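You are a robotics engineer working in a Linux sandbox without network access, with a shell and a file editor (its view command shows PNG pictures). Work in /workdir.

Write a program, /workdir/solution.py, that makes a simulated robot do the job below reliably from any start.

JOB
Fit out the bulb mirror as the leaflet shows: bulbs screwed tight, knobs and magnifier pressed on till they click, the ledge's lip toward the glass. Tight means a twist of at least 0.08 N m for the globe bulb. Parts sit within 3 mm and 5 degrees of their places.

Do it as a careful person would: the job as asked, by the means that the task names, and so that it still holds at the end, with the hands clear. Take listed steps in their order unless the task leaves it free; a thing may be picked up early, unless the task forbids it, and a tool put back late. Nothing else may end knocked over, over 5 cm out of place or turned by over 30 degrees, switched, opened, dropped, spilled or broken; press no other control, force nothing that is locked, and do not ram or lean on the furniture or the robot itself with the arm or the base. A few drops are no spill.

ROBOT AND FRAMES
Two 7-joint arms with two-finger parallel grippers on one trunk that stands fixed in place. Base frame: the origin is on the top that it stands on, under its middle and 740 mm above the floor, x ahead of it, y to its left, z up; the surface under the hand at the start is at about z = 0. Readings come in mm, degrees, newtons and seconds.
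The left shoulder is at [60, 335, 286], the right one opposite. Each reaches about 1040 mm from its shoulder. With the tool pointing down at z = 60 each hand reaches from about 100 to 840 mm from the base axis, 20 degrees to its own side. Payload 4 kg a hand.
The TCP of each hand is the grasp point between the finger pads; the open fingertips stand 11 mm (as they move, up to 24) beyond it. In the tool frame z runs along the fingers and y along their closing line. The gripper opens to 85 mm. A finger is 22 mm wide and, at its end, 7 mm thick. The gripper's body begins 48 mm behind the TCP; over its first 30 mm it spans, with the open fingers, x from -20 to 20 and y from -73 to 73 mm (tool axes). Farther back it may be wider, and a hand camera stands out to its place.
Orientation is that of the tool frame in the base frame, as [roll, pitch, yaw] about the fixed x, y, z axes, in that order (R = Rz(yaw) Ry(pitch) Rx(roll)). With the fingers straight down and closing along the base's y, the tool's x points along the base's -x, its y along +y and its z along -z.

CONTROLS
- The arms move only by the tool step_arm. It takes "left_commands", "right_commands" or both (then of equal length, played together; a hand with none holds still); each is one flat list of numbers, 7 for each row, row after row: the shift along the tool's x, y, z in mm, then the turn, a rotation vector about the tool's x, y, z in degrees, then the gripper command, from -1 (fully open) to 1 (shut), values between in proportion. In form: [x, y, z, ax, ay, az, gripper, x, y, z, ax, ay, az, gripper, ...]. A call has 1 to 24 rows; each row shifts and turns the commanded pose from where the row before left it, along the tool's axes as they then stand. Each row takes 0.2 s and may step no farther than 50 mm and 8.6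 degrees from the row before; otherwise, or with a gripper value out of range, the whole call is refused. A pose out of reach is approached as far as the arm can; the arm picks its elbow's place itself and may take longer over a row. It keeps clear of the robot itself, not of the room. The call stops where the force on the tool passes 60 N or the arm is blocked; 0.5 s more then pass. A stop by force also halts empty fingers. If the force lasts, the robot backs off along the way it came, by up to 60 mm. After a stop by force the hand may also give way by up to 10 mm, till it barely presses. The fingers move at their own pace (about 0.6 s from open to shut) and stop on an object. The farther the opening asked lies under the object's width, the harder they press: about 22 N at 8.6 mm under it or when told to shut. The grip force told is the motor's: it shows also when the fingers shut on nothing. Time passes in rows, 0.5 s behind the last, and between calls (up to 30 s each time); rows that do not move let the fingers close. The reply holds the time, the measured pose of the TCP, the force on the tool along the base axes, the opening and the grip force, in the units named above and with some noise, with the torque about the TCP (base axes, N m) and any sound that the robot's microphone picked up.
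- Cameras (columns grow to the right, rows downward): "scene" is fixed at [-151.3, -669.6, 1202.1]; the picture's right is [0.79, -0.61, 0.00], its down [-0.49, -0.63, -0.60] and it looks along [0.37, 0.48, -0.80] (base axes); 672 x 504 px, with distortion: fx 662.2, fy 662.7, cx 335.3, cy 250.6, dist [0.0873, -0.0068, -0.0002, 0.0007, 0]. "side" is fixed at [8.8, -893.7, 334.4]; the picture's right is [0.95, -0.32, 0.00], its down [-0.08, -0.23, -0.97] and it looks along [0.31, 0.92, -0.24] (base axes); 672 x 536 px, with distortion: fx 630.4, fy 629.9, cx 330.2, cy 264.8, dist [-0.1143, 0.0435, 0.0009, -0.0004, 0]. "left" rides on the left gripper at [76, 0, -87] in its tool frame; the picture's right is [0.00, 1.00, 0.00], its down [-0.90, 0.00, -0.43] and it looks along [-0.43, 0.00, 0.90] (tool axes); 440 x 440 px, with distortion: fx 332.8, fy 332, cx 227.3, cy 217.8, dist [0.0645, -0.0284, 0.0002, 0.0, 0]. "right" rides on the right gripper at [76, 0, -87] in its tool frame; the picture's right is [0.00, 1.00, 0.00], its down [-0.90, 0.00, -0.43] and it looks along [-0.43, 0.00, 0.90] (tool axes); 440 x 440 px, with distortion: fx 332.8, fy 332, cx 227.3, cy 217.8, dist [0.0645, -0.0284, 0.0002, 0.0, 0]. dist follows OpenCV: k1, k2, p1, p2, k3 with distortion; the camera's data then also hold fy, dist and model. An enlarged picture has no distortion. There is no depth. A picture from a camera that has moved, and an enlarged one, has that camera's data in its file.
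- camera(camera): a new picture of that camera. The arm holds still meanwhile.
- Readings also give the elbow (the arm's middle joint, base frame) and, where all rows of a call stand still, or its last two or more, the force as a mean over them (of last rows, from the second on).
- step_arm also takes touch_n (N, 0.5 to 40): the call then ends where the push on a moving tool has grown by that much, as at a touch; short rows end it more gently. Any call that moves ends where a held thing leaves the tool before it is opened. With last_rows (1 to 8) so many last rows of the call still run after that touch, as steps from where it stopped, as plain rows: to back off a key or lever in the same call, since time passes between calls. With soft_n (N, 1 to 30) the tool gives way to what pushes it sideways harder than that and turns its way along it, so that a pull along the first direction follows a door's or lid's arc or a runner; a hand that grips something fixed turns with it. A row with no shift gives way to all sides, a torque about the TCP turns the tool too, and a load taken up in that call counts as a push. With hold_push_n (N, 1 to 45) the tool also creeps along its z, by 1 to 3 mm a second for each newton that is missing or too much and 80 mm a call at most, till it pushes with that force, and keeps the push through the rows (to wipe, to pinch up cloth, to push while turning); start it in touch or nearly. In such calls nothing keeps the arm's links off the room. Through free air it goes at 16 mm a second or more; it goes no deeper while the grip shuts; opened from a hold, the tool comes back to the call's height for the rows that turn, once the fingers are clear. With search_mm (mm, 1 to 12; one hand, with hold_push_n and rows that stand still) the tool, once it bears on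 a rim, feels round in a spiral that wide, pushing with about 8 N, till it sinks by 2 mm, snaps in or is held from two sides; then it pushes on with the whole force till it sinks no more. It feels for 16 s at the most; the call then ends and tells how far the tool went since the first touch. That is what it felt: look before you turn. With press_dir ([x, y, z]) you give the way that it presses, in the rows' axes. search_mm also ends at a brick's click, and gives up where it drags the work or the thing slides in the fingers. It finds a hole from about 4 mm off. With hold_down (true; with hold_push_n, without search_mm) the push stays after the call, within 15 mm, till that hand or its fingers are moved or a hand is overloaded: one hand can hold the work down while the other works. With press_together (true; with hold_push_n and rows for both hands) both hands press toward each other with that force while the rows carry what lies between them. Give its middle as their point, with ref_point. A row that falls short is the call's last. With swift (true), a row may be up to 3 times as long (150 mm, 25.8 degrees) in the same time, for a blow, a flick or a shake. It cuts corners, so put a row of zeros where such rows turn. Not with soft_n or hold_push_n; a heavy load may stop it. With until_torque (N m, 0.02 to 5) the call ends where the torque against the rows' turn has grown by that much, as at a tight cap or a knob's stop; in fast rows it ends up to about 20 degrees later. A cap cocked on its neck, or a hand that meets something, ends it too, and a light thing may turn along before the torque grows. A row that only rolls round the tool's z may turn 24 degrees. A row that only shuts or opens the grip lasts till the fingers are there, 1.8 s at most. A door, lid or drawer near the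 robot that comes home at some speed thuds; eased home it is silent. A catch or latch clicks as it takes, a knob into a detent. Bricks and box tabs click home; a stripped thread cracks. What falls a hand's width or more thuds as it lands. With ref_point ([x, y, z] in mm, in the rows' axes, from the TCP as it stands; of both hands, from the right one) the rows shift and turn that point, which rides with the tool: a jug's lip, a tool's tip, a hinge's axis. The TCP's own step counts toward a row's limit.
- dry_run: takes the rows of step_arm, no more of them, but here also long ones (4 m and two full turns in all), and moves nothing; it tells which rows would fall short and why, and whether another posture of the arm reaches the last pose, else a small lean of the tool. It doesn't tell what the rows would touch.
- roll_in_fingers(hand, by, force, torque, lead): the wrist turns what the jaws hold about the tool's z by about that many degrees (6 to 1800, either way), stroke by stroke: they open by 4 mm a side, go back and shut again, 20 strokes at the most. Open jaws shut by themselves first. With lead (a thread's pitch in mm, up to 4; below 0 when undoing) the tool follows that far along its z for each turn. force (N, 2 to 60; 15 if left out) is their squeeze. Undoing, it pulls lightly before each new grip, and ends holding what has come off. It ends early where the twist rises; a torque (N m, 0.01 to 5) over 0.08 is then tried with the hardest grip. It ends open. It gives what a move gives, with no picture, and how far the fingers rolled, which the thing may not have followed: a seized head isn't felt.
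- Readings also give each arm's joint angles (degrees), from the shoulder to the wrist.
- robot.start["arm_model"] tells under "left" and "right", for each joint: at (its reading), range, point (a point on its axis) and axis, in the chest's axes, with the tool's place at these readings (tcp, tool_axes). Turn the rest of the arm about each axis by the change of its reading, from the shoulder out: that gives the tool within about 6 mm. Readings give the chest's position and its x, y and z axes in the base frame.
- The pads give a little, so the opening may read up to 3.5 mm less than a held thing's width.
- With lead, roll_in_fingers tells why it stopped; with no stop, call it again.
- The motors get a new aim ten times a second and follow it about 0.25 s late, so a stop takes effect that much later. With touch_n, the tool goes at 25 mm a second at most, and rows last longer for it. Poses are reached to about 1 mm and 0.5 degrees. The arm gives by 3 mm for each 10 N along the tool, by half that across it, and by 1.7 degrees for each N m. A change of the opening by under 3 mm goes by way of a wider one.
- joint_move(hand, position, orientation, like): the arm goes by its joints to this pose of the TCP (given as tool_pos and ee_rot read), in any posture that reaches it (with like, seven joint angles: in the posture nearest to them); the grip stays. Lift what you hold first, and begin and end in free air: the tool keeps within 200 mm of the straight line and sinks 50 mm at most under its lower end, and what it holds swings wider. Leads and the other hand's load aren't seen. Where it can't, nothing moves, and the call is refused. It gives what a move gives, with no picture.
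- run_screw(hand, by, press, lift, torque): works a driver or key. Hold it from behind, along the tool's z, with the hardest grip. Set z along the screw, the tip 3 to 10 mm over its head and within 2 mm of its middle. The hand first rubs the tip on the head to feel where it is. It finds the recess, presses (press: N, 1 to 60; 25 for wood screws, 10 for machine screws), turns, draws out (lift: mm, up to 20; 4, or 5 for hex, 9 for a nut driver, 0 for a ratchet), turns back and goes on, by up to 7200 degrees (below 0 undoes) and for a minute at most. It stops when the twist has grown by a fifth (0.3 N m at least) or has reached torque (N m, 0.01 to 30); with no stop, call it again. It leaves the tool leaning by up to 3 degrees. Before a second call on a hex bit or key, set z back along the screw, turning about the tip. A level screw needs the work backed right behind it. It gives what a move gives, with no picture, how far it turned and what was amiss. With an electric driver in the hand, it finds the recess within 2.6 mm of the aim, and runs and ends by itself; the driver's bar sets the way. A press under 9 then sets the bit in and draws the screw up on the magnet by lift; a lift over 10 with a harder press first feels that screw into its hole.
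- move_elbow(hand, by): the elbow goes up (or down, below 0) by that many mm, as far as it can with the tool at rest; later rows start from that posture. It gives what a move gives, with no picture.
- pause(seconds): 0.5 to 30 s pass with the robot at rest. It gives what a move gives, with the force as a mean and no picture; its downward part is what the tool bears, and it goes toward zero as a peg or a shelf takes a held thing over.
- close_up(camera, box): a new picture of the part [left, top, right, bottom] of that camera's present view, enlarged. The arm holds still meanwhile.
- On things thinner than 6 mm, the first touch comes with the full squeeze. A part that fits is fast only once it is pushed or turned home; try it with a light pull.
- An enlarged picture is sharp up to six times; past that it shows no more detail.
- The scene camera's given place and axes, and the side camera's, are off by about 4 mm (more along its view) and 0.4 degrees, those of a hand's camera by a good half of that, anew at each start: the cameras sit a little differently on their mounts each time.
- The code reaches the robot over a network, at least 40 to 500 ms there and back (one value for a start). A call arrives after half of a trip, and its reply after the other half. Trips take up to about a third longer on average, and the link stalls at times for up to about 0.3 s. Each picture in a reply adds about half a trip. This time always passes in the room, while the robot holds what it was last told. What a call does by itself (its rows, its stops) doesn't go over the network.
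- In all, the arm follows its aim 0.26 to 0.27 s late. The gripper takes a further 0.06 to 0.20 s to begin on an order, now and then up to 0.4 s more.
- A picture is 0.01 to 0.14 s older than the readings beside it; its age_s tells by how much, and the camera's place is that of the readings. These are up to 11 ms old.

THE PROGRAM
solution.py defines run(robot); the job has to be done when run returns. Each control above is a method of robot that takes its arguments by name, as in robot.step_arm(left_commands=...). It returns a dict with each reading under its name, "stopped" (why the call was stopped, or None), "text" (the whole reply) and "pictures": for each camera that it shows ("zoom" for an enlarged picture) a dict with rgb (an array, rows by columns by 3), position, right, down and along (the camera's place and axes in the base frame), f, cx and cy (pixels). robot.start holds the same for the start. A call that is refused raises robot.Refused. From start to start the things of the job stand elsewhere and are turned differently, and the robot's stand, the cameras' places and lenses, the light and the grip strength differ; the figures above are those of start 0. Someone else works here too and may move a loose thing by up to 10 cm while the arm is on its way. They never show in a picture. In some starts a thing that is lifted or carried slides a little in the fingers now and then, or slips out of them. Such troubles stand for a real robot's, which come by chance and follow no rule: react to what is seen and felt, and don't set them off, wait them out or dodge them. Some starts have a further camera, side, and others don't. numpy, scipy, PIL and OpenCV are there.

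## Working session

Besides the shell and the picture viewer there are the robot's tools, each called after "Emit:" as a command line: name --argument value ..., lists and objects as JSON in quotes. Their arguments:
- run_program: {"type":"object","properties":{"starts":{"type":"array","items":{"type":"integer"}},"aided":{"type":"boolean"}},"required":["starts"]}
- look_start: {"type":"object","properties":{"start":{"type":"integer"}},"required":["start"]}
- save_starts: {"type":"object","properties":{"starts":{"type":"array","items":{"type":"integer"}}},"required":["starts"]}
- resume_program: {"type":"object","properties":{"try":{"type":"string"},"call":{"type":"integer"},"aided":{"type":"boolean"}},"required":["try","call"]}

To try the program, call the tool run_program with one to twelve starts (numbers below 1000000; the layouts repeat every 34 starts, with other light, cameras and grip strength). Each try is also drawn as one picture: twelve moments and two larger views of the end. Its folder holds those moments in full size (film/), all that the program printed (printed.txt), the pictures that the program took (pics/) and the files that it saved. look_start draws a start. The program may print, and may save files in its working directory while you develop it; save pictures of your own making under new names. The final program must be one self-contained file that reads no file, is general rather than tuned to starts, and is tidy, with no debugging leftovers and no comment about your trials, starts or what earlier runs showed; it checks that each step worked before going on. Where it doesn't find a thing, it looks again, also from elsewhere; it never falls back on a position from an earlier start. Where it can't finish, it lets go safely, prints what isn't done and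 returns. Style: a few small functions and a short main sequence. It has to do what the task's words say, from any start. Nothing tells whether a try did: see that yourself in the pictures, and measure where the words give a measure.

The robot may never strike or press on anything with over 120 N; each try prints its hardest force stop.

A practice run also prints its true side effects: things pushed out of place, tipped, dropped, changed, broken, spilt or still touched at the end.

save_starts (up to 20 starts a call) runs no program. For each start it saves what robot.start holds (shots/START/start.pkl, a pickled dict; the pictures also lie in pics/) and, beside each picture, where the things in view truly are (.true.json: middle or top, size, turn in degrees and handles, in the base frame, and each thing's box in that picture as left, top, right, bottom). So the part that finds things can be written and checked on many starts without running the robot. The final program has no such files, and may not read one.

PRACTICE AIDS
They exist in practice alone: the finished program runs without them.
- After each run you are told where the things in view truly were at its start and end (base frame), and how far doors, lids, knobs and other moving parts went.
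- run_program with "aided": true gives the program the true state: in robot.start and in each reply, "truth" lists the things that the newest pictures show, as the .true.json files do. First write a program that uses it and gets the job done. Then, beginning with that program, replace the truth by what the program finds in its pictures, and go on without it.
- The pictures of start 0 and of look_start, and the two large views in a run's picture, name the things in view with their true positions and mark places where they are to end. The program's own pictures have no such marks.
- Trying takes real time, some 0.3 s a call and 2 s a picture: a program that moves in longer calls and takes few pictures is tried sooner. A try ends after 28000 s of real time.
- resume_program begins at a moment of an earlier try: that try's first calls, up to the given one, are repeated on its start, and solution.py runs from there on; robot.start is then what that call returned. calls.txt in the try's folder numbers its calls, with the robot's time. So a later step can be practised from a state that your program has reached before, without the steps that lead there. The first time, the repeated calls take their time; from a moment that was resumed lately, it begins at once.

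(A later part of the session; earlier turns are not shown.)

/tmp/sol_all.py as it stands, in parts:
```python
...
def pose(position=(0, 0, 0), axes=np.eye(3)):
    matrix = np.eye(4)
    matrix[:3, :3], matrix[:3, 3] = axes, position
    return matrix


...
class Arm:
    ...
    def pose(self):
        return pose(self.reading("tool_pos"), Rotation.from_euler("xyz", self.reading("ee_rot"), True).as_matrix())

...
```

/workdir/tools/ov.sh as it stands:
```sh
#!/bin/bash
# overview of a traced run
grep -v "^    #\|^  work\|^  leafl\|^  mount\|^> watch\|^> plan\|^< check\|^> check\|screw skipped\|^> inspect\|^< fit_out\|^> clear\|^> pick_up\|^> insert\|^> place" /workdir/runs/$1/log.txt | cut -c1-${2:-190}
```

```bash
cd /workdir; tools/ov.sh 017_start115 200 | awk '/fit_out t=.*bulb 5/{f=1} f' | grep -v "^  frame\|fit\[find" | head -90
```

```text
> fit_out t=1808 #629 bulb 5
  fit[measure] ag=0.74 d=[0.0,0.0,0.0,-0.1,0.2,0.4] bulb [531.5,216.7,26.2]z[-0.55,-0.66,0.52] T58.8 true [540.0, 229.0, 19.0] yaw -43.0 T66 err [0.2,-1.8,-1.1]
< inspect cpu 4.0 bulb [531.5,216.7,26.2]z[-0.55,-0.66,0.52] T58.8 true [540.0, 229.0, 19.0] yaw -43.0 T66 err [0.2,-1.8,-1.1]
< plan cpu 11.1 []
  fit[measure] ag=0.76 d=[0.1,-0.1,0.1,0.2,0.1,-0.1] bulb [546.1,274.2,20.8]z[0.80,0.24,-0.55] T123.1 true [533.0, 271.0, 29.0] yaw -153.0 T123 err [0.3,-0.7,0.5]
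< inspect cpu 4.2 bulb [546.1,274.2,20.8]z[0.80,0.24,-0.55] T123.1 true [533.0, 271.0, 29.0] yaw -153.0 T123 err [0.3,-0.7,0.5]
< plan cpu 13.7 ['l 10.5 w40 lean29 rel100 hand', 'l 10.8 w40 lean21 rel110 hand']
  fit[pick_up] ag=0.83 d=[0.4,0.1,0.2,0.2,-1.8,-0.1] bulb [546.1,274.1,20.3]z[0.82,0.25,-0.52] T121.4 true [533.0, 271.0, 29.0] yaw -153.0 T123 err [0.0,-0.9,-0.3]
> hand_over t=1904 #657 
  fit[refit_load] ag=0.69 d=[0.8,-1.2,0.7,0.5,-3.8,-0.1] bulb [420.6,-2.1,200.6]z[0.23,-0.72,0.66] T48.9 true [417.0, 10.0, 190.0] yaw -92.0 T51 err [-0.1,-0.6,0.0]
  fit[refit_load] ag=0.67 d=[0.7,0.9,0.1,-2.1,1.1,0.0] bulb [292.5,-120.1,123.5]z[0.03,0.02,1.00] T1.9 true [291.0, -121.0, 107.0] yaw -16.0 T2 err [1.0,0.6,0.5]
  fit[refit_frame] ag=0.81 d=[-0.0,0.1,0.1,0.0,-0.0,-0.0] frame [363.9,4.9,40.2]z[-0.00,-0.00,1.00] T0.2 true [358.0, 5.0, 29.0] yaw -90.0 T0 err [0.9,-0.1,0.2]
< insert cpu 0.1 in=True off=[0.0,1.0,9.5]
> screw t=1977 #693 
  fit[check] ag=0.80 d=[-0.3,-0.9,0.4,-0.1,-0.1,0.0] bulb [287.9,-119.8,75.6]z[-0.00,-0.00,1.00] T0.1 true [288.0, -120.0, 59.0] yaw -15.0 T0 err [-0.1,0.2,0.6]
  fit[refit_frame] ag=0.83 d=[-0.1,-0.9,0.2,-0.0,-0.0,-0.0] frame [363.0,5.0,40.4]z[-0.00,-0.00,1.00] T0.2 true [358.0, 5.0, 29.0] yaw -90.0 T0 err [0.0,0.0,0.4]
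> fit_out t=2158 #736 bulb 6
  fit[measure] ag=0.80 d=[0.0,0.0,0.0,-0.2,0.1,1.3] bulb [531.7,216.8,26.1]z[-0.55,-0.72,0.42] T65.1 true [540.0, 229.0, 19.0] yaw -43.0 T66 err [0.6,-0.7,0.4]
< inspect cpu 4.0 bulb [531.7,216.8,26.1]z[-0.55,-0.72,0.42] T65.1 true [540.0, 229.0, 19.0] yaw -43.0 T66 err [0.6,-0.7,0.4]
< plan cpu 14.0 []
PRINT Looking again, as no bulb is to be seen that a hand can take.
> survey t=2220 #754 
< survey cpu 81.9 
  bulb [532.6,217.2,25.3]z[-0.54,-0.72,0.44] yaw -19.0
> fit_out t=2397 #833 bulb 6
  fit[measure] ag=0.81 d=[-0.0,0.0,0.0,-0.2,-0.0,-0.5] bulb [531.7,216.8,26.3]z[-0.55,-0.72,0.43] T64.8 true [540.0, 229.0, 19.0] yaw -43.0 T66 err [0.5,-0.7,0.5]
< inspect cpu 3.8 bulb [531.7,216.8,26.3]z[-0.55,-0.72,0.43] T64.8 true [540.0, 229.0, 19.0] yaw -43.0 T66 err [0.5,-0.7,0.5]
< plan cpu 13.6 []
PRINT Looking again, as no bulb is to be seen that a hand can take.
> survey t=2487 #850 
< survey cpu 89.1 
  bulb [531.7,216.7,26.0]z[-0.54,-0.72,0.45] yaw -18.5
> fit_out t=2666 #929 bulb 6
  fit[measure] ag=0.81 d=[-0.0,0.0,-0.0,-0.2,0.0,0.8] bulb [531.6,216.8,26.1]z[-0.55,-0.72,0.42] T65.2 true [540.0, 229.0, 19.0] yaw -43.0 T66 err [0.4,-0.7,0.4]
< inspect cpu 3.9 bulb [531.6,216.8,26.1]z[-0.55,-0.72,0.42] T65.2 true [540.0, 229.0, 19.0] yaw -43.0 T66 err [0.4,-0.7,0.4]
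< plan cpu 14.1 ['r 13.0 w40 lean25 rel60 direct', 'l 13.1 w40 lean25 rel60 direct']
  fit[pick_up] ag=0.79 d=[0.5,-0.2,-0.3,-1.2,0.5,-0.1] bulb [532.2,216.7,26.2]z[-0.55,-0.71,0.44] T63.9 true [540.0, 229.0, 19.0] yaw -43.0 T66 err [1.0,-0.9,0.1]
< pick_up TROUBLE the right hand did not arrive: stopped in row 8 (right hand): the force on the tool changed by as much as was asked; the commanded pose now lies on the row's line, as far along as th
PRINT Looking again, as the right hand did not arrive: stopped in row 8 (right hand): the force on the tool changed by as much as was asked; the commanded pose now lies on the row's line, as far along
> survey t=2783 #956 
< survey cpu 78.9 
  bulb [532.5,216.3,26.3]z[-0.53,-0.72,0.46] yaw -18.9
> fit_out t=2959 #1035 bulb 6
  fit[measure] ag=0.78 d=[0.0,0.0,0.0,-0.2,0.1,0.8] bulb [531.9,216.5,26.7]z[-0.56,-0.65,0.51] T59.0 true [541.0, 229.0, 19.0] yaw -43.0 T66 err [-0.2,-2.0,-0.5]
< inspect cpu 3.4 bulb [531.9,216.5,26.7]z[-0.56,-0.65,0.51] T59.0 true [541.0, 229.0, 19.0] yaw -43.0 T66 err [-0.2,-2.0,-0.5]
< plan cpu 12.9 []
PRINT Looking again, as no bulb is to be seen that a hand can take.
> survey t=3049 #1052 
< survey cpu 82.9 
  bulb [533.4,217.2,26.0]z[-0.54,-0.71,0.45] yaw -18.9
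> fit_out t=3230 #1131 bulb 6
  fit[measure] ag=0.81 d=[0.0,0.0,-0.0,-0.1,0.2,-0.2] bulb [532.2,216.6,26.0]z[-0.55,-0.72,0.42] T65.0 true [541.0, 229.0, 19.0] yaw -43.0 T66 err [0.0,-0.9,0.3]
< inspect cpu 3.1 bulb [532.2,216.6,26.0]z[-0.55,-0.72,0.42] T65.0 true [541.0, 229.0, 19.0] yaw -43.0 T66 err [0.0,-0.9,0.3]
< plan cpu 12.1 []
PRINT Looking again, as no bulb is to be seen that a hand can take.
> survey t=3317 #1148 
< survey cpu 78.3 
  bulb [532.4,216.4,26.1]z[-0.54,-0.72,0.44] yaw -19.0
> fit_out t=3492 #1227 bulb 6
  fit[measure] ag=0.81 d=[-0.0,0.0,0.0,-0.2,0.1,0.3] bulb [532.0,216.4,26.2]z[-0.55,-0.72,0.42] T65.0 true [541.0, 229.0, 19.0] yaw -43.0 T66 err [-0.1,-1.1,0.5]
< inspect cpu 3.2 bulb [532.0,216.4,26.2]z[-0.55,-0.72,0.42] T65.0 true [541.0, 229.0, 19.0] yaw -43.0 T66 err [-0.1,-1.1,0.5]
< plan cpu 11.9 []
PRINT Looking again, as no bulb is to be seen that a hand can take.
PRINT Not done: bulb 6.
```

View /workdir/runs/017_start115/film.png

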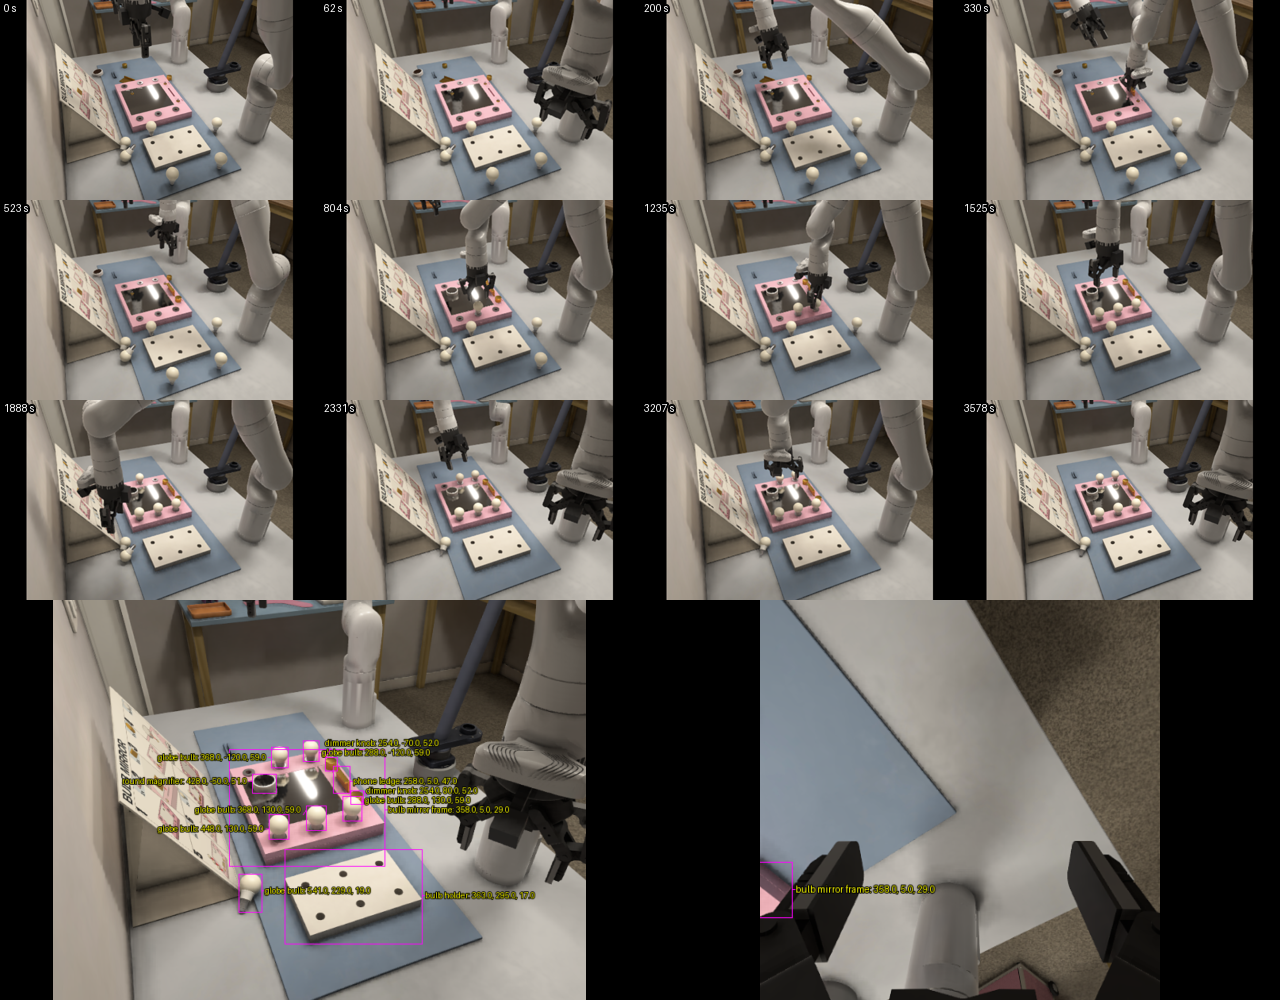

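```bash
cd /workdir && cat > tools/tr.sh <<'EOF'
#!/bin/bash
# context of each trouble in a run: tools/tr.sh 017_start102 [lines] [width]
grep -v "^  work\|^  leafl\|^  mount\|^> watch\|^> plan\|^> inspect" /workdir/runs/$1/log.txt | sed 's/ J=\[[^]]*\]//; s/; the commanded pose.*//' | grep -B${2:-10} "^< fit_out TROUBLE" | cut -c1-${3:-215}
EOF
chmod +x tools/tr.sh; for r in 102 103 107; do echo "=== $r"; tools/tr.sh 017_start$r 13; done
```

```text
=== 102
< plan cpu 5.2 ['l 0.8 w40 lean1 rel0 direct', 'l 0.8 w40 lean1 rel0 direct']
> pick_up t=1506 #591 
    #592 1514.8 r joint  p=[290.1,-529.7,299.4] r=[-179.9,-0.2,-35.0] F=[-0.8,0.8,-0.3] M=[-0.01,-0.01,-0.04] w=85.4 
    #594 1519.7 l step_19  p=[495.7,196.8,137.1] r=[-179.9,-0.6,-79.5] F=[0.0,-0.3,0.6] M=[0.0,0.03,0.01] w=85.2 
    #595 1519.7 l close  p=[495.7,196.8,137.1] r=[-179.9,-0.6,-79.5] F=[0.0,-0.3,0.6] M=[0.0,0.03,0.01] w=85.2 
  fit[pick_up] ag=0.78 d=[-0.5,0.2,0.3,-0.0,0.5,0.0] bulb [494.8,196.9,59.2]z[0.00,0.02,1.00] T0.9 true [495.0, 198.0, 41.0] yaw -168.0 T0 err [-0.3,-1.3,2.2]
    #596 1521.0 l step_1  p=[495.7,197.1,137.6] r=[-179.6,-0.8,-79.5] F=[-1.3,-0.2,0.0] M=[0.05,-0.01,0.01] w=56.6 
    #597 1522.0 l step_2  p=[494.8,197.4,107.1] r=[179.8,-0.9,-79.5] F=[-0.8,0.0,-0.6] M=[0.01,-0.05,0.01] w=56.6 ['heard: thud']
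    #598 1524.2 l step_8 {'touch_n': 4} p=[494.8,196.3,70.1] r=[-179.5,-0.8,-79.5] F=[0.5,0.3,-0.1] M=[-0.02,-0.01,0.0] w=56.6 
    #599 1525.0 l step_1  p=[495.9,197.1,67.9] r=[179.7,-0.9,-79.5] F=[0.4,0.0,-0.4] M=[-0.02,0.04,-0.01] w=56.6 
    #600 1526.2 l step_1  p=[496.0,196.6,67.5] r=[179.7,-0.9,-79.5] F=[-0.4,-0.5,-0.3] M=[-0.03,0.03,0.01] w=0.4 
    #601 1527.4 l step_1  p=[496.0,196.6,67.5] r=[179.7,-0.9,-79.5] F=[-0.5,0.4,0.1] M=[0.01,-0.03,-0.03] w=56.3 
< pick_up TROUBLE the left hand missed the bulb
< fit_out TROUBLE the left hand missed the bulb
=== 103
< plan cpu 5.2 ['l 0.4 w40 lean1 rel0 direct', 'l 0.4 w40 lean1 rel0 direct']
> pick_up t=735 #321 
    #323 747.2 l step_19  p=[334.3,446.9,134.2] r=[179.9,1.3,-49.5] F=[-0.7,0.6,-0.5] M=[0.0,-0.01,0.01] w=84.8 
    #324 747.2 l close  p=[334.3,446.9,134.2] r=[179.9,1.3,-49.5] F=[-0.7,0.6,-0.5] M=[0.0,-0.01,0.01] w=84.8 
  fit[pick_up] ag=0.83 d=[0.3,-0.4,0.4,-0.1,0.0,-0.0] bulb [334.4,446.5,58.1]z[0.01,-0.01,1.00] T1.0 true [334.0, 446.0, 41.0] yaw -148.0 T0 err [0.2,0.7,1.1]
    #325 749.3 l step_1  p=[334.4,446.9,134.7] r=[180.0,1.3,-49.5] F=[0.0,0.7,-0.1] M=[0.0,-0.02,-0.01] w=56.0 
    #326 750.6 l step_2  p=[334.3,447.7,107.0] r=[179.9,1.3,-49.6] F=[0.5,-0.2,0.0] M=[0.0,-0.01,-0.02] w=56.0 ['heard: thud']
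    #327 753.1 l step_8 {'touch_n': 4} p=[332.8,445.7,69.2] r=[-179.8,1.0,-49.6] F=[0.4,-0.3,-0.9] M=[0.0,-0.03,-0.03] w=56.0 
    #328 754.2 l step_1  p=[334.2,447.9,66.1] r=[179.7,1.0,-49.6] F=[0.8,1.3,-0.7] M=[-0.09,-0.02,0.0] w=56.0 
    #329 755.3 l step_1  p=[334.0,446.2,66.0] r=[179.8,1.0,-49.5] F=[0.2,0.4,0.2] M=[-0.01,0.02,0.02] w=56.0 
    #330 756.8 l step_1  p=[334.0,446.2,66.2] r=[179.8,1.0,-49.6] F=[-0.4,1.6,0.2] M=[0.01,0.02,-0.02] w=0.0 
    #331 758.3 l step_1  p=[334.0,446.2,66.2] r=[179.8,1.0,-49.6] F=[0.8,0.1,0.3] M=[0.0,-0.01,0.0] w=55.5 
< pick_up TROUBLE the left hand missed the bulb
< fit_out TROUBLE the left hand missed the bulb
--
    #806 2319.0 r roll_ {'by': 90} p=[237.4,-69.2,87.3] r=[179.7,0.1,-28.7] F=[-0.6,0.5,0.0] M=[0.0,0.01,0.02] w=57.4 ['fingers rolled: 62.0','strokes: 3','stopped: the twist at the wrist rose to the torque asked fo
    #807 2320.7 r step_4  p=[237.0,-69.8,138.5] r=[179.7,0.1,-28.7] F=[0.0,-0.1,-0.4] M=[-0.01,0.0,-0.01] w=57.4 
> check t=2321 #807 
    #808 2322.7 r step_1  p=[237.1,-69.8,138.1] r=[179.6,0.1,-28.7] F=[0.3,0.7,0.1] M=[0.0,0.01,-0.01] w=85.1 
    #810 2326.4 r step_10  p=[289.4,-96.8,230.7] r=[-179.8,14.8,-29.7] F=[-0.2,0.0,-0.1] M=[-0.01,0.02,0.0] w=85.1 
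    #811 2326.4 r close  p=[289.4,-96.8,230.7] r=[-179.8,14.8,-29.7] F=[-0.2,0.0,-0.1] M=[-0.01,0.02,0.0] w=85.1 
    #813 2333.6 r step_24  p=[236.4,-9.6,231.9] r=[-179.8,15.1,90.0] F=[-0.5,-0.4,0.6] M=[-0.03,0.02,0.01] w=85.1 
    #814 2333.6 r close  p=[236.4,-9.6,231.9] r=[-179.8,15.1,90.0] F=[-0.5,-0.4,0.6] M=[-0.03,0.02,0.01] w=85.1 
  fit[check] ag=0.75 d=[-0.3,-0.1,0.2,-0.0,-0.1,-0.0] bulb [237.7,-68.5,75.5]z[0.00,0.00,1.00] T0.1 true [238.0, -69.0, 59.0] yaw -151.0 T0 err [-0.3,0.5,0.5]
  fit[refit_frame] ag=0.80 d=[-0.3,-0.4,0.1,0.0,-0.0,0.2] frame [312.9,56.2,39.9]z[0.00,0.00,1.00] T0.0 true [308.0, 55.0, 29.0] yaw -90.0 T0 err [-0.1,1.2,-0.1]
< check cpu 1.9 
< fit_out cpu 27.8 DONE bulb 5
> fit_out t=2334 #814 bulb 6
< fit_out TROUBLE no bulb is to be seen that a hand can take
=== 107
  fit[measure] ag=0.66 d=[-0.0,-0.1,-0.1,0.5,0.1,-0.2] ledge [139.5,-211.3,14.0]z[-0.85,0.52,0.13] T82.8 true [140.0, -211.0, 12.0] yaw -122.0 T98 err [-0.8,0.3,-2.5]
  fit[measure] ag=0.63 d=[0.1,-0.0,-0.0,0.0,-0.0,0.1] ledge [139.4,-211.2,14.1]z[0.85,-0.51,-0.10] T95.7 true [140.0, -211.0, 12.0] yaw -122.0 T98 err [-0.8,0.4,-2.3]
< inspect cpu 5.4 ledge [140.3,-210.8,8.7]z[-0.84,0.53,-0.14] T97.8 true [140.0, -211.0, 12.0] yaw -122.0 T98 err [-0.5,0.2,1.1]
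< plan cpu 1.4 ['l 6.8 w70 lean9 rel90 hand', 'l 7.2 w70 lean5 rel100 hand']
> pick_up t=246 #97 
    #99 257.3 r step_24  p=[321.0,-343.7,277.1] r=[178.4,3.7,16.9] F=[0.8,-0.3,0.0] M=[0.04,0.05,0.02] w=85.2 
    #100 260.2 r step_10  p=[290.3,-530.0,302.5] r=[179.9,-0.4,-35.1] F=[-0.2,0.2,-0.4] M=[0.02,-0.01,-0.02] w=85.2 
    #101 262.8 r joint  p=[289.8,-529.9,300.0] r=[179.7,0.0,-35.0] F=[-0.1,-0.3,0.2] M=[-0.02,-0.01,0.01] w=85.2 
    #103 269.8 l step_24  p=[259.4,-136.8,195.6] r=[-174.6,-5.9,-24.0] F=[-0.7,0.3,0.0] M=[0.01,-0.02,-0.02] w=85.2 
    #104 272.1 l step_7  p=[123.2,-206.6,92.8] r=[-175.4,-7.8,-32.6] F=[-0.4,-0.6,-0.5] M=[0.02,0.0,-0.01] w=85.2 
    #105 272.1 l close  p=[123.2,-206.6,92.8] r=[-175.4,-7.8,-32.6] F=[-0.4,-0.6,-0.5] M=[0.02,0.0,-0.01] w=85.2 
  fit[pick_up] ag=0.00 d=[-0.0,0.1,0.4,0.0,-0.1,0.0] ledge [139.9,-210.6,8.7]z[-0.84,0.53,-0.14] T97.8 true [68.0, -170.0, 7.0] yaw -150.0 T90 err [71.2,-40.6,6.2]
< pick_up TROUBLE the ledge is no longer where it was
< fit_out TROUBLE the ledge is no longer where it was
--
    #205 524.6 r step_3  p=[-26.1,-143.4,330.6] r=[179.7,14.8,164.9] F=[0.1,0.0,1.1] M=[-0.02,0.02,-0.05] w=85.2 
    #206 530.8 r joint  p=[289.9,-530.4,299.8] r=[-179.8,0.1,-35.1] F=[0.6,-0.9,0.6] M=[0.01,-0.02,-0.04] w=85.2 
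    #208 538.1 l step_24  p=[323.9,-18.8,213.9] r=[-179.5,0.6,-98.5] F=[0.1,-0.2,-0.3] M=[0.03,-0.03,-0.01] w=85.2 
    #209 541.4 l step_12  p=[68.4,-170.4,93.7] r=[-179.6,0.9,-150.3] F=[-0.3,0.2,-0.5] M=[0.01,0.02,0.0] w=85.2 
    #210 541.4 l close  p=[68.4,-170.4,93.7] r=[-179.6,0.9,-150.3] F=[-0.3,0.2,-0.5] M=[0.01,0.02,0.0] w=85.2 
  fit[pick_up] ag=0.82 d=[-1.4,-0.5,0.5,-0.2,-0.2,1.8] ledge [68.1,-168.3,2.8]z[-0.49,0.87,-0.00] T90.3 true [68.0, -170.0, 7.0] yaw -150.0 T90 err [0.2,1.7,0.3]
    #211 543.6 l step_1  p=[68.9,-170.5,94.2] r=[-179.5,0.8,-150.2] F=[0.2,0.0,-0.3] M=[0.01,0.0,0.01] w=62.0 
    #212 545.0 l step_2  p=[66.9,-169.7,61.7] r=[-179.5,0.8,-150.2] F=[-0.6,0.7,0.9] M=[0.0,-0.04,-0.01] w=62.0 
    #213 547.5 l step_8 {'touch_n': 4} p=[65.7,-169.1,25.8] r=[-179.5,0.8,-150.7] F=[-0.6,-0.1,0.6] M=[0.0,0.0,-0.02] w=62.0 
    #214 548.7 l step_1  p=[67.4,-169.1,23.1] r=[-179.5,0.8,-150.2] F=[0.4,0.4,0.5] M=[0.02,0.01,0.01] w=62.0 
    #215 550.8 l step_1  p=[67.0,-171.3,29.2] r=[-179.2,0.8,-150.2] F=[-0.6,0.4,10.9] M=[-0.08,0.11,0.05] w=4.2 
    #216 552.8 l step_1  p=[66.9,-171.2,29.1] r=[-179.2,0.8,-150.2] F=[0.4,0.2,0.2] M=[0.02,-0.02,0.01] w=62.4 
< pick_up TROUBLE the left hand missed the ledge
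< fit_out TROUBLE the left hand missed the ledge
```

```bash
cd /workdir && for r in 116 131 110; do echo "=== $r"; tools/tr.sh 017_start$r 14 230| grep -v "fit.measure"; done
```

```text
=== 116
    #128 297.1 r step_24  p=[316.3,-384.0,277.7] r=[177.2,3.0,16.8] F=[-0.9,-0.1,-0.4] M=[0.06,0.01,-0.01] w=85.4 
    #129 299.9 r step_10  p=[290.0,-528.5,300.9] r=[-179.8,-0.1,-34.8] F=[-1.2,0.1,0.1] M=[-0.02,-0.01,-0.02] w=85.4 
    #131 307.2 l step_24  p=[450.2,4.3,211.3] r=[-179.8,0.7,-112.4] F=[-0.1,-0.4,-0.9] M=[-0.02,0.0,-0.01] w=61.9 
    #132 310.4 l step_12  p=[251.5,-235.1,96.7] r=[179.8,1.1,-170.1] F=[0.0,-0.6,-0.3] M=[-0.04,-0.01,0.0] w=61.9 
    #133 310.4 l close  p=[251.5,-235.1,96.7] r=[179.8,1.1,-170.1] F=[0.0,-0.6,-0.3] M=[-0.04,-0.01,0.0] w=61.9 
  fit[pick_up] ag=0.85 d=[0.8,-1.6,1.1,1.3,-0.1,-0.2] ledge [237.2,-234.8,8.1]z[0.99,0.17,-0.00] T90.1 true [237.0, -235.0, 13.0] yaw 100.0 T90 err [0.2,0.3,-0.4]
    #134 312.1 l step_1  p=[251.8,-235.0,96.8] r=[179.9,1.0,-170.1] F=[-1.2,0.6,0.3] M=[-0.01,0.0,0.03] w=85.2 
    #135 313.2 l step_2  p=[248.4,-232.5,63.1] r=[179.9,1.0,-170.1] F=[-0.4,-0.5,0.1] M=[-0.01,-0.03,-0.01] w=85.2 
    #136 315.6 l step_8 {'touch_n': 4} p=[249.2,-235.6,24.5] r=[179.9,1.1,-170.6] F=[-0.9,1.0,-1.1] M=[-0.01,0.0,-0.03] w=84.7 
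    #137 316.6 l step_1  p=[247.9,-232.2,23.5] r=[-180.0,1.5,-170.3] F=[0.0,-0.1,0.3] M=[-0.01,0.01,-0.01] w=85.3 
    #138 317.5 l step_1  p=[248.4,-233.6,23.8] r=[179.9,1.5,-170.3] F=[0.3,0.2,-0.1] M=[0.02,-0.02,0.0] w=85.3 
    #139 319.4 l step_1  p=[248.4,-233.5,23.9] r=[179.8,1.4,-170.4] F=[0.5,0.4,-0.2] M=[-0.04,-0.01,0.03] w=69.9 
    #140 321.8 l step_7  p=[249.4,-233.0,94.4] r=[-180.0,1.3,-170.4] F=[-0.2,-0.9,-0.5] M=[-0.03,-0.02,0.03] w=0.0 ['stopped in row 7 (left hand): the held thing left the tool
< pick_up TROUBLE the ledge slipped from the left hand
< fit_out TROUBLE the ledge slipped from the left hand
--
    #699 1730.6 l close  p=[243.5,264.0,213.5] r=[179.9,15.1,-15.4] F=[0.8,0.5,-0.5] M=[0.01,0.02,0.0] w=84.9 
    #701 1736.0 l step_18  p=[179.6,223.9,217.7] r=[180.0,15.0,-105.0] F=[0.6,0.0,0.6] M=[-0.04,-0.02,-0.02] w=84.9 
    #702 1736.0 l close  p=[179.6,223.9,217.7] r=[180.0,15.0,-105.0] F=[0.6,0.0,0.6] M=[-0.04,-0.02,-0.02] w=84.9 
< inspect cpu 3.5 bulb [190.7,280.3,59.1]z[0.00,-0.01,1.00] T0.7 true [192.0, 281.0, 41.0] yaw -106.0 T0 err [-1.3,-0.5,2.1]
< plan cpu 3.9 ['r 1.2 w40 lean1 rel0 direct', 'r 1.3 w40 lean1 rel0 direct']
> pick_up t=1736 #702 
    #704 1747.8 l step_24  p=[293.5,511.3,297.9] r=[179.9,0.6,29.6] F=[0.2,0.2,0.3] M=[-0.03,-0.01,-0.02] w=84.9 
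    #705 1748.9 l step_2  p=[289.6,530.4,299.6] r=[-179.8,-0.1,34.8] F=[0.6,-0.2,0.3] M=[-0.01,0.03,-0.02] w=84.9 
    #707 1756.3 r step_24  p=[352.1,158.7,197.2] r=[-179.6,0.0,2.4] F=[-0.7,0.4,-0.3] M=[-0.02,0.02,0.01] w=85.2 
    #708 1758.5 r step_7  p=[192.0,280.5,135.3] r=[-179.3,0.2,9.6] F=[0.4,-0.3,0.4] M=[0.0,0.01,0.03] w=85.2 
    #709 1758.5 r close  p=[192.0,280.5,135.3] r=[-179.3,0.2,9.6] F=[0.4,-0.3,0.4] M=[0.0,0.01,0.03] w=85.2 
  fit[pick_up] ag=0.06 d=[-0.7,-0.5,0.0,0.0,0.1,-0.0] bulb [190.1,279.9,59.1]z[0.01,-0.01,1.00] T0.8 true [197.0, 324.0, 23.0] yaw -131.0 T72 err [-7.0,-43.9,20.1]
< pick_up TROUBLE the bulb is no longer where it was
< fit_out TROUBLE the bulb is no longer where it was
=== 131
> pick_up t=270 #118 
    #120 280.8 r step_24  p=[296.7,-513.1,298.8] r=[179.2,0.3,-28.1] F=[0.1,0.4,0.5] M=[-0.01,-0.02,-0.01] w=85.3 
    #121 281.9 r step_2  p=[290.5,-529.7,300.1] r=[-179.7,0.1,-34.7] F=[0.4,-0.9,0.0] M=[0.0,0.01,0.0] w=85.3 
    #123 288.6 l step_24  p=[421.2,-161.2,195.3] r=[-179.2,-6.3,-52.2] F=[0.0,0.1,-0.7] M=[0.0,-0.01,-0.03] w=62.1 
    #124 290.9 l step_8  p=[278.1,-306.9,97.8] r=[-179.8,-8.0,-68.0] F=[-0.1,-0.2,0.7] M=[-0.02,0.0,0.05] w=62.1 
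    #125 290.9 l close  p=[278.1,-306.9,97.8] r=[-179.8,-8.0,-68.0] F=[-0.1,-0.2,0.7] M=[-0.02,0.0,0.05] w=62.1 
  fit[pick_up] ag=0.73 d=[-0.1,-0.1,-0.8,-1.2,-0.0,-0.4] ledge [273.0,-293.6,8.1]z[0.37,-0.93,-0.02] T90.9 true [274.0, -294.0, 13.0] yaw 22.0 T90 err [-0.9,0.4,-0.4]
    #126 292.7 l step_1  p=[278.5,-306.3,97.2] r=[-179.9,-8.0,-68.0] F=[-0.2,0.8,-0.7] M=[0.0,0.02,-0.01] w=84.8 
    #127 293.9 l step_2  p=[277.9,-304.0,64.8] r=[-179.8,-7.9,-68.0] F=[-0.7,-0.5,-0.6] M=[0.03,0.01,-0.04] w=84.8 
    #128 296.2 l step_8 {'touch_n': 4} p=[277.6,-304.6,26.3] r=[-179.8,-7.9,-68.5] F=[0.0,0.1,-0.5] M=[0.0,0.02,-0.01] w=84.8 
    #129 297.3 l step_1  p=[277.3,-304.5,25.0] r=[-179.5,-7.8,-68.1] F=[-0.6,0.2,-0.7] M=[0.03,0.0,0.01] w=84.8 
    #130 299.1 l step_1  p=[276.6,-307.7,34.0] r=[-179.6,-8.4,-68.2] F=[-1.8,1.1,10.0] M=[-0.05,0.01,-0.03] w=0.1 
    #131 301.1 l step_1  p=[276.7,-307.8,34.0] r=[-179.6,-8.5,-68.2] F=[0.1,-0.3,0.2] M=[0.01,0.01,-0.03] w=85.1 
< pick_up TROUBLE the left hand missed the ledge
< fit_out TROUBLE the left hand missed the ledge
--
> pick_up t=506 #220 
    #222 517.3 r step_24  p=[293.6,-514.6,297.5] r=[179.7,0.5,-29.4] F=[-0.3,0.1,-0.8] M=[0.01,-0.03,0.01] w=85.3 
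    #223 518.5 r step_2  p=[289.2,-530.1,299.9] r=[180.0,-0.1,-34.9] F=[0.8,-0.5,-0.4] M=[0.0,-0.02,-0.03] w=85.3 
    #225 525.3 l step_24  p=[449.0,-169.1,202.5] r=[-179.3,-9.0,-47.2] F=[-0.2,-0.6,0.2] M=[0.02,0.04,0.01] w=85.1 
    #226 528.2 l step_10  p=[263.2,-352.1,96.4] r=[179.8,-11.0,-66.7] F=[-0.4,0.1,1.2] M=[0.01,0.01,0.03] w=85.1 
    #227 528.2 l close  p=[263.2,-352.1,96.4] r=[179.8,-11.0,-66.7] F=[-0.4,0.1,1.2] M=[0.01,0.01,0.03] w=85.1 
  fit[pick_up] ag=0.74 d=[0.3,-0.4,-1.8,-4.0,0.0,-0.2] ledge [261.3,-342.4,8.1]z[0.40,-0.91,0.09] T85.0 true [263.0, -345.0, 13.0] yaw 24.0 T90 err [-1.8,3.0,-0.4]
    #228 529.5 l step_1  p=[263.2,-352.2,96.6] r=[179.8,-10.9,-66.7] F=[0.0,0.1,0.3] M=[-0.02,0.0,0.0] w=85.1 
    #229 530.7 l step_2  p=[266.0,-353.2,64.7] r=[-179.8,-11.0,-66.9] F=[-0.2,-0.4,-0.9] M=[0.0,-0.04,-0.02] w=85.1 
    #230 533.1 l step_8 {'touch_n': 4} p=[265.8,-354.5,28.6] r=[-179.9,-11.1,-66.4] F=[-0.1,-0.3,0.0] M=[0.0,0.03,-0.01] w=85.1 
    #231 534.2 l step_1  p=[266.8,-353.6,25.5] r=[-179.9,-11.1,-66.3] F=[-0.9,0.8,0.1] M=[-0.01,0.02,0.0] w=85.1 
    #232 536.1 l step_1  p=[266.6,-353.4,25.9] r=[-179.9,-11.2,-66.4] F=[0.3,1.1,2.4] M=[0.02,-0.01,-0.04] w=69.9 
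    #233 539.2 l step_7  p=[266.7,-354.6,96.3] r=[-179.8,-11.0,-66.4] F=[-0.3,-0.4,-0.4] M=[0.0,0.0,-0.03] w=0.1 ['stopped in row 7 (left hand): the held thing left the tool
< pick_up TROUBLE the ledge slipped from the left hand
< fit_out TROUBLE the ledge slipped from the left hand
--
< inspect cpu 3.8 knob [294.3,-440.0,16.7]z[0.00,0.02,1.00] T1.0 true [295.0, -440.0, 16.0] yaw -104.0 T0 err [-0.7,0.0,0.7]
< plan cpu 5.1 ['r 1.4 w28 lean10 rel10 direct', 'r 1.4 w28 lean10 rel10 direct']
> pick_up t=870 #382 
    #384 880.9 r step_11  p=[297.4,-441.6,105.4] r=[179.1,9.5,-40.9] F=[1.1,0.6,0.3] M=[0.04,0.0,0.04] w=85.0 
    #385 880.9 r close  p=[297.4,-441.6,105.4] r=[179.1,9.5,-40.9] F=[1.1,0.6,0.3] M=[0.04,0.0,0.04] w=85.0 
  fit[pick_up] ag=0.69 d=[-0.1,0.2,-0.1,-0.3,0.3,-0.0] knob [294.3,-440.2,16.7]z[-0.00,0.01,1.00] T0.9 true [295.0, -440.0, 16.0] yaw -104.0 T0 err [-0.7,-0.2,0.7]
    #386 882.7 r step_1  p=[296.9,-441.9,105.3] r=[179.2,9.4,-41.0] F=[-0.4,-0.8,-0.1] M=[-0.01,0.03,-0.03] w=43.9 
    #387 883.8 r step_2  p=[297.6,-442.1,75.0] r=[179.2,9.4,-41.0] F=[-0.3,0.1,0.1] M=[0.01,-0.01,0.01] w=43.9 
    #388 886.2 r step_8 {'touch_n': 4} p=[297.4,-441.8,36.9] r=[179.1,9.4,-41.0] F=[0.9,-0.1,0.4] M=[0.02,0.02,-0.04] w=43.9 
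    #389 887.2 r step_1  p=[296.3,-441.7,36.2] r=[179.6,9.7,-41.4] F=[0.1,1.0,-0.2] M=[0.01,-0.03,0.04] w=43.9 
    #390 889.0 r step_1  p=[296.5,-441.7,35.8] r=[179.6,9.7,-41.4] F=[0.4,-0.6,-0.5] M=[-0.03,-0.01,-0.02] w=27.5 
    #391 891.6 r step_6  p=[297.2,-441.4,105.6] r=[179.6,9.6,-41.4] F=[0.3,-0.7,-1.2] M=[-0.01,-0.01,0.04] w=0.0 ['stopped in row 6 (right hand): the held thing left the tool
< pick_up TROUBLE the knob slipped from the right hand
< fit_out TROUBLE the knob slipped from the right hand
=== 110
    #716 dry r NO right hand would fall short: row 13 (row 13: the arm would meet the robot's body; short by 32.0 mm and 0.0 degrees; another posture of the arm reaches the last pose)
    #717 1905.3 l joint  p=[290.4,530.1,300.1] r=[-179.7,-0.2,34.9] F=[0.2,0.1,-0.1] M=[-0.03,-0.01,0.01] w=85.0 
    #718 dry r NO right hand would fall short: row 13 (row 13: the arm would meet the robot's body; short by 21.0 mm and 0.0 degrees; no clear posture reaches the last pose from here; it does with the tool turned by [2.0, 11.0, -1
    #719 dry r NO right hand would fall short: row 13 (row 13: the arm would meet the robot's body; short by 21.0 mm and 0.0 degrees; no clear posture reaches the last pose from here; it does with the tool turned by [2.0, 11.0, -1
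    #720 dry r NO right hand would fall short: row 13 (row 13: the arm would meet the robot's body; short by 21.0 mm and 0.0 degrees; no clear posture reaches the last pose from here; it does with the tool turned by [2.0, 11.0, -1
    #721 1908.7 l joint  p=[290.4,530.1,300.1] r=[-179.7,-0.2,34.9] F=[-0.1,-0.2,-0.1] M=[0.04,-0.01,-0.01] w=85.0 
    #722 dry r NO right hand would fall short: row 13 (row 13: the arm would meet the robot's body; short by 36.0 mm and 0.0 degrees; another posture of the arm reaches the last pose)
    #723 dry r NO right hand would fall short: row 13 (row 13: the arm would meet the robot's body; short by 36.0 mm and 0.0 degrees; another posture of the arm reaches the last pose)
    #724 dry r NO right hand would fall short: row 13 (row 13: the arm would meet the robot's body; short by 36.0 mm and 0.0 degrees; another posture of the arm reaches the last pose)
    #725 1912.4 l joint  p=[290.4,530.1,300.1] r=[-179.7,-0.2,34.9] F=[0.2,-0.9,0.2] M=[-0.02,-0.01,-0.02] w=85.0 
    #726 dry r NO right hand would fall short: row 13 (row 13: the arm would meet the robot's body; short by 11.0 mm and 0.0 degrees; no clear posture reaches the last pose from here; it does with the tool turned by [-10.0, 11.0, 
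    #727 dry r NO right hand would fall short: row 13 (row 13: the arm would meet the robot's body; short by 10.0 mm and 0.0 degrees; no clear posture reaches the last pose from here; it does with the tool turned by [-10.0, 11.0, 
    #728 dry r NO right hand would fall short: row 13 (row 13: the arm would meet the robot's body; short by 10.0 mm and 0.0 degrees; no clear posture reaches the last pose from here; it does with the tool turned by [-10.0, 11.0, 
< pick_up TROUBLE no hand can get there
< fit_out TROUBLE no hand can get there
```

```bash
cd /workdir && grep -A12 "pick_up t=26" runs/017_start115/log.txt | cut -c1-260; grep "^  leafl\|^  work" runs/017_start115/log.txt; echo; tools/ov.sh 017_start110 220 | awk '/fit_out t=.*bulb 6/{f=1} f' | grep -v "^  frame\|fit\[find" | head -40; awk '/fit_out t=.*bulb 6/{n++} n==2' runs/017_start110/log.txt | grep -c "dry . NO";  awk '/fit_out t=.*bulb 6/{n++} n==2' runs/017_start110/log.txt | grep -A28 "> pick_up" | cut -c1-220
```

```text
  work board [363.1,4.6,6.0]z[0.00,-0.00,1.00] yaw -0.0
  leaflet [547.6,4.4,0.0]z[-0.00,0.00,1.00] yaw -0.0
  work board [363.6,4.4,6.0]z[0.00,-0.00,1.00] yaw -0.0
  leaflet [548.0,5.9,-0.0]z[-0.00,0.00,1.00] yaw -0.1
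  work board [362.8,4.6,6.0]z[0.00,0.00,1.00] yaw -0.0
  leaflet [551.6,-2.9,-0.0]z[0.00,-0.00,1.00] yaw 1.0
  work board [362.9,4.4,6.0]z[-0.00,0.00,1.00] yaw -0.0
  leaflet [548.3,5.4,0.0]z[-0.00,0.00,1.00] yaw -0.3
  work board [364.1,4.6,6.0]z[-0.00,-0.00,1.00] yaw 0.1
  leaflet [549.4,4.6,-0.0]z[0.00,-0.00,1.00] yaw -0.3
  work board [363.1,4.5,6.0]z[-0.00,0.00,1.00] yaw 0.0
  leaflet [548.3,4.2,0.0]z[-0.00,0.00,1.00] yaw -0.2

> fit_out t=1855 #697 bulb 6
  fit[measure] ag=0.82 d=[-0.0,-0.1,0.0,0.3,0.0,1.0] bulb [84.6,33.4,21.0]z[0.26,0.91,0.31] T72.0 true [81.0, 18.0, 16.0] yaw -50.0 T73 err [-0.6,0.8,0.0]
< inspect cpu 4.6 bulb [84.6,33.4,21.0]z[0.26,0.91,0.31] T72.0 true [81.0, 18.0, 16.0] yaw -50.0 T73 err [-0.6,0.8,0.0]
< plan cpu 11.1 ['r 11.6 w40 lean22 rel50 move', 'r 11.7 w40 lean42 rel30 direct']
< pick_up TROUBLE no hand can get there
PRINT Looking again, as no hand can get there.
> survey t=1920 #732 
< survey cpu 74.8 
  bulb [84.9,32.3,22.1]z[0.27,0.90,0.35] yaw -11.1
> fit_out t=2076 #816 bulb 6
  fit[measure] ag=0.80 d=[-0.0,-0.0,0.0,0.2,0.0,0.4] bulb [84.6,33.5,21.1]z[0.26,0.91,0.31] T71.8 true [81.0, 18.0, 16.0] yaw -50.0 T73 err [-0.4,0.9,0.1]
< inspect cpu 4.0 bulb [84.6,33.5,21.1]z[0.26,0.91,0.31] T71.8 true [81.0, 18.0, 16.0] yaw -50.0 T73 err [-0.4,0.9,0.1]
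< plan cpu 11.7 ['r 11.4 w40 lean42 rel30 direct', 'r 11.6 w40 lean32 rel40 direct']
  fit[pick_up] ag=0.82 d=[-0.2,-0.1,-0.7,1.6,-0.4,-0.0] bulb [84.3,32.9,21.0]z[0.25,0.91,0.34] T70.2 true [81.0, 18.0, 16.0] yaw -50.0 T73 err [-0.7,0.4,-0.4]
  fit[refit_load] ag=0.75 d=[1.2,0.5,-1.2,-1.7,0.1,-0.5] bulb [202.9,-190.8,124.2]z[-0.02,0.00,1.00] T1.0 true [204.0, -191.0, 108.0] yaw 14.0 T1 err [-0.9,0.2,0.2]
  fit[refit_frame] ag=0.72 d=[0.3,-1.4,-0.1,-0.1,0.0,0.4] frame [316.0,-91.2,38.8]z[0.01,0.00,1.00] T0.5 true [316.0, -89.0, 29.0] yaw -172.0 T0 err [-0.8,2.7,-1.2]
< insert cpu 0.1 in=True off=[-0.6,-0.4,8.6]
> screw t=2196 #860 
  fit[check] ag=0.76 d=[0.7,0.2,0.7,0.0,-0.1,0.0] bulb [204.2,-193.5,76.1]z[0.01,0.00,1.00] T0.6 true [205.0, -194.0, 59.0] yaw 18.0 T0 err [-0.9,0.4,1.1]
  fit[refit_frame] ag=0.74 d=[-0.2,1.6,0.5,0.1,-0.0,-0.5] frame [316.4,-92.7,39.2]z[0.01,0.00,1.00] T0.6 true [316.0, -88.0, 29.0] yaw -172.0 T0 err [-0.3,0.2,-0.8]
PRINT The mirror is fitted out.
6
> pick_up t=2117 #823 
    #825 2135.4 l step_18  p=[289.9,530.0,301.7] r=[179.8,-0.4,34.9] F=[0.2,0.1,0.0] M=[0.01,0.0,-0.06] w=85.0 J=[52,-15,80,109,15,74,-12] 
    #826 2140.3 l joint  p=[290.0,529.5,300.3] r=[-179.7,-0.2,35.1] F=[-0.1,0.4,-1.0] M=[0.0,-0.01,0.0] w=85.0 J=[-23,0,18,108,0,72,6] 
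    #827 dry r NO right hand would fall short: row 13 (row 13: the arm would meet the robot's body; short by 19.0 mm and 0.0 degrees; no clear posture reaches the last pose from here; it does with the tool turned by [2.0
    #828 dry r NO right hand would fall short: row 13 (row 13: the arm would meet the robot's body; short by 19.0 mm and 0.0 degrees; no clear posture reaches the last pose from here; it does with the tool turned by [2.0
    #829 dry r NO right hand would fall short: row 13 (row 13: the arm would meet the robot's body; short by 19.0 mm and 0.0 degrees; no clear posture reaches the last pose from here; it does with the tool turned by [2.0
    #830 dry r NO right hand would fall short: row 13 (row 13: the arm would meet the robot's body; short by 30.0 mm and 0.0 degrees; another posture of the arm reaches the last pose)
    #831 dry r NO right hand would fall short: row 13 (row 13: the arm would meet the robot's body; short by 30.0 mm and 0.0 degrees; another posture of the arm reaches the last pose)
    #832 dry r NO right hand would fall short: row 13 (row 13: the arm would meet the robot's body; short by 30.0 mm and 0.0 degrees; another posture of the arm reaches the last pose)
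    #834 2149.1 r step_24  p=[368.7,-167.2,230.5] r=[-165.4,2.7,127.9] F=[0.7,0.3,0.9] M=[-0.02,-0.01,-0.04] w=84.9 J=[13,23,-26,97,12,77,85] 
    #835 2153.5 r step_19  p=[131.6,57.3,102.3] r=[-165.6,-20.7,-115.7] F=[0.6,0.0,0.6] M=[-0.02,-0.02,-0.03] w=84.9 J=[58,54,-50,88,38,84,130] 
    #836 2153.5 r close  p=[131.6,57.3,102.3] r=[-165.6,-20.7,-115.7] F=[0.6,0.0,0.6] M=[-0.02,-0.02,-0.03] w=84.9 J=[58,54,-50,88,38,84,130] 
  fit[pick_up] ag=0.82 d=[-0.2,-0.1,-0.7,1.6,-0.4,-0.0] bulb [84.3,32.9,21.0]z[0.25,0.91,0.34] T70.2 true [81.0, 18.0, 16.0] yaw -50.0 T73 err [-0.7,0.4,-0.4]
    #837 2155.1 r step_1  p=[131.8,56.6,102.2] r=[-165.7,-20.6,-115.7] F=[0.0,-0.7,0.2] M=[0.0,0.0,0.01] w=55.7 J=[57,54,-50,89,38,83,130] 
    #838 2156.3 r step_3  p=[84.6,36.6,71.5] r=[-165.6,-20.5,-115.1] F=[-0.1,0.5,-0.7] M=[0.03,0.03,0.0] w=55.7 J=[62,55,-50,95,38,77,122] 
    #839 2158.6 r step_8 {'touch_n': 4} p=[83.8,38.2,34.6] r=[-165.7,-20.6,-115.2] F=[0.2,-0.1,-0.2] M=[0.02,0.02,-0.01] w=55.7 J=[63,59,-48,95,41,74,121] 
    #840 2159.4 r step_1  p=[84.0,36.3,31.7] r=[-165.7,-20.6,-115.2] F=[0.4,0.1,0.4] M=[0.01,-0.02,-0.02] w=55.7 J=[63,59,-48,96,41,73,121] 
    #841 2161.2 r step_1  p=[84.1,36.2,31.7] r=[-165.7,-20.6,-115.2] F=[0.3,-0.2,-0.1] M=[0.01,0.03,0.01] w=38.6 J=[63,59,-48,96,41,73,121] 
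    #842 2163.9 r step_10  p=[131.2,54.6,101.4] r=[-166.0,-20.8,-115.1] F=[0.0,-0.4,-0.2] M=[0.0,0.04,-0.02] w=38.6 J=[57,54,-50,89,38,83,130] 
> place t=2164 #842 
    #844 2170.7 r step_24  p=[219.8,-120.8,179.6] r=[-143.8,10.4,102.9] F=[-0.6,-0.2,-1.2] M=[-0.01,0.0,-0.01] w=38.6 J=[29,33,-18,103,-3,81,53] 
    #845 2175.3 r step_20  p=[212.6,-194.8,130.7] r=[179.2,50.7,-22.8] F=[-0.4,-0.5,0.6] M=[-0.01,0.04,0.0] w=38.6 J=[16,38,13,120,-27,74,-5] 
> watch t=2175 #845 
    #846 2176.5 l step_1  p=[289.9,529.6,300.5] r=[-179.7,-0.2,35.1] F=[-0.2,0.7,0.1] M=[-0.01,0.0,0.0] w=85.0 J=[-23,0,18,108,0,72,6] 
    #848 2182.8 l step_22  p=[241.0,-44.4,310.9] r=[179.8,30.1,74.7] F=[-0.3,-0.7,-0.3] M=[-0.03,-0.01,-0.03] w=85.0 J=[24,5,-22,110,-30,53,-106] 
    #849 2182.8 r close  p=[212.6,-194.8,131.0] r=[179.2,50.6,-22.7] F=[0.7,-0.2,0.8] M=[-0.01,0.01,0.01] w=38.6 J=[16,38,13,120,-27,74,-5] 
    #850 2182.8 l close  p=[241.0,-44.4,310.9] r=[179.8,30.1,74.7] F=[-0.3,-0.7,-0.3] M=[-0.03,-0.01,-0.03] w=85.0 J=[24,5,-22,110,-30,53,-106] 
  fit[refit_load] ag=0.75 d=[1.2,0.5,-1.2,-1.7,0.1,-0.5] bulb [202.9,-190.8,124.2]z[-0.02,0.00,1.00] T1.0 true [204.0, -191.0, 108.0] yaw 14.0 T1 err [-0.9,0.2,0.2]
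  fit[refit_frame] ag=0.72 d=[0.3,-1.4,-0.1,-0.1,0.0,0.4] frame [316.0,-91.2,38.8]z[0.01,0.00,1.00] T0.5 true [316.0, -89.0, 29.0] yaw -172.0 T0 err [-0.8,2.7,-1.2]
```

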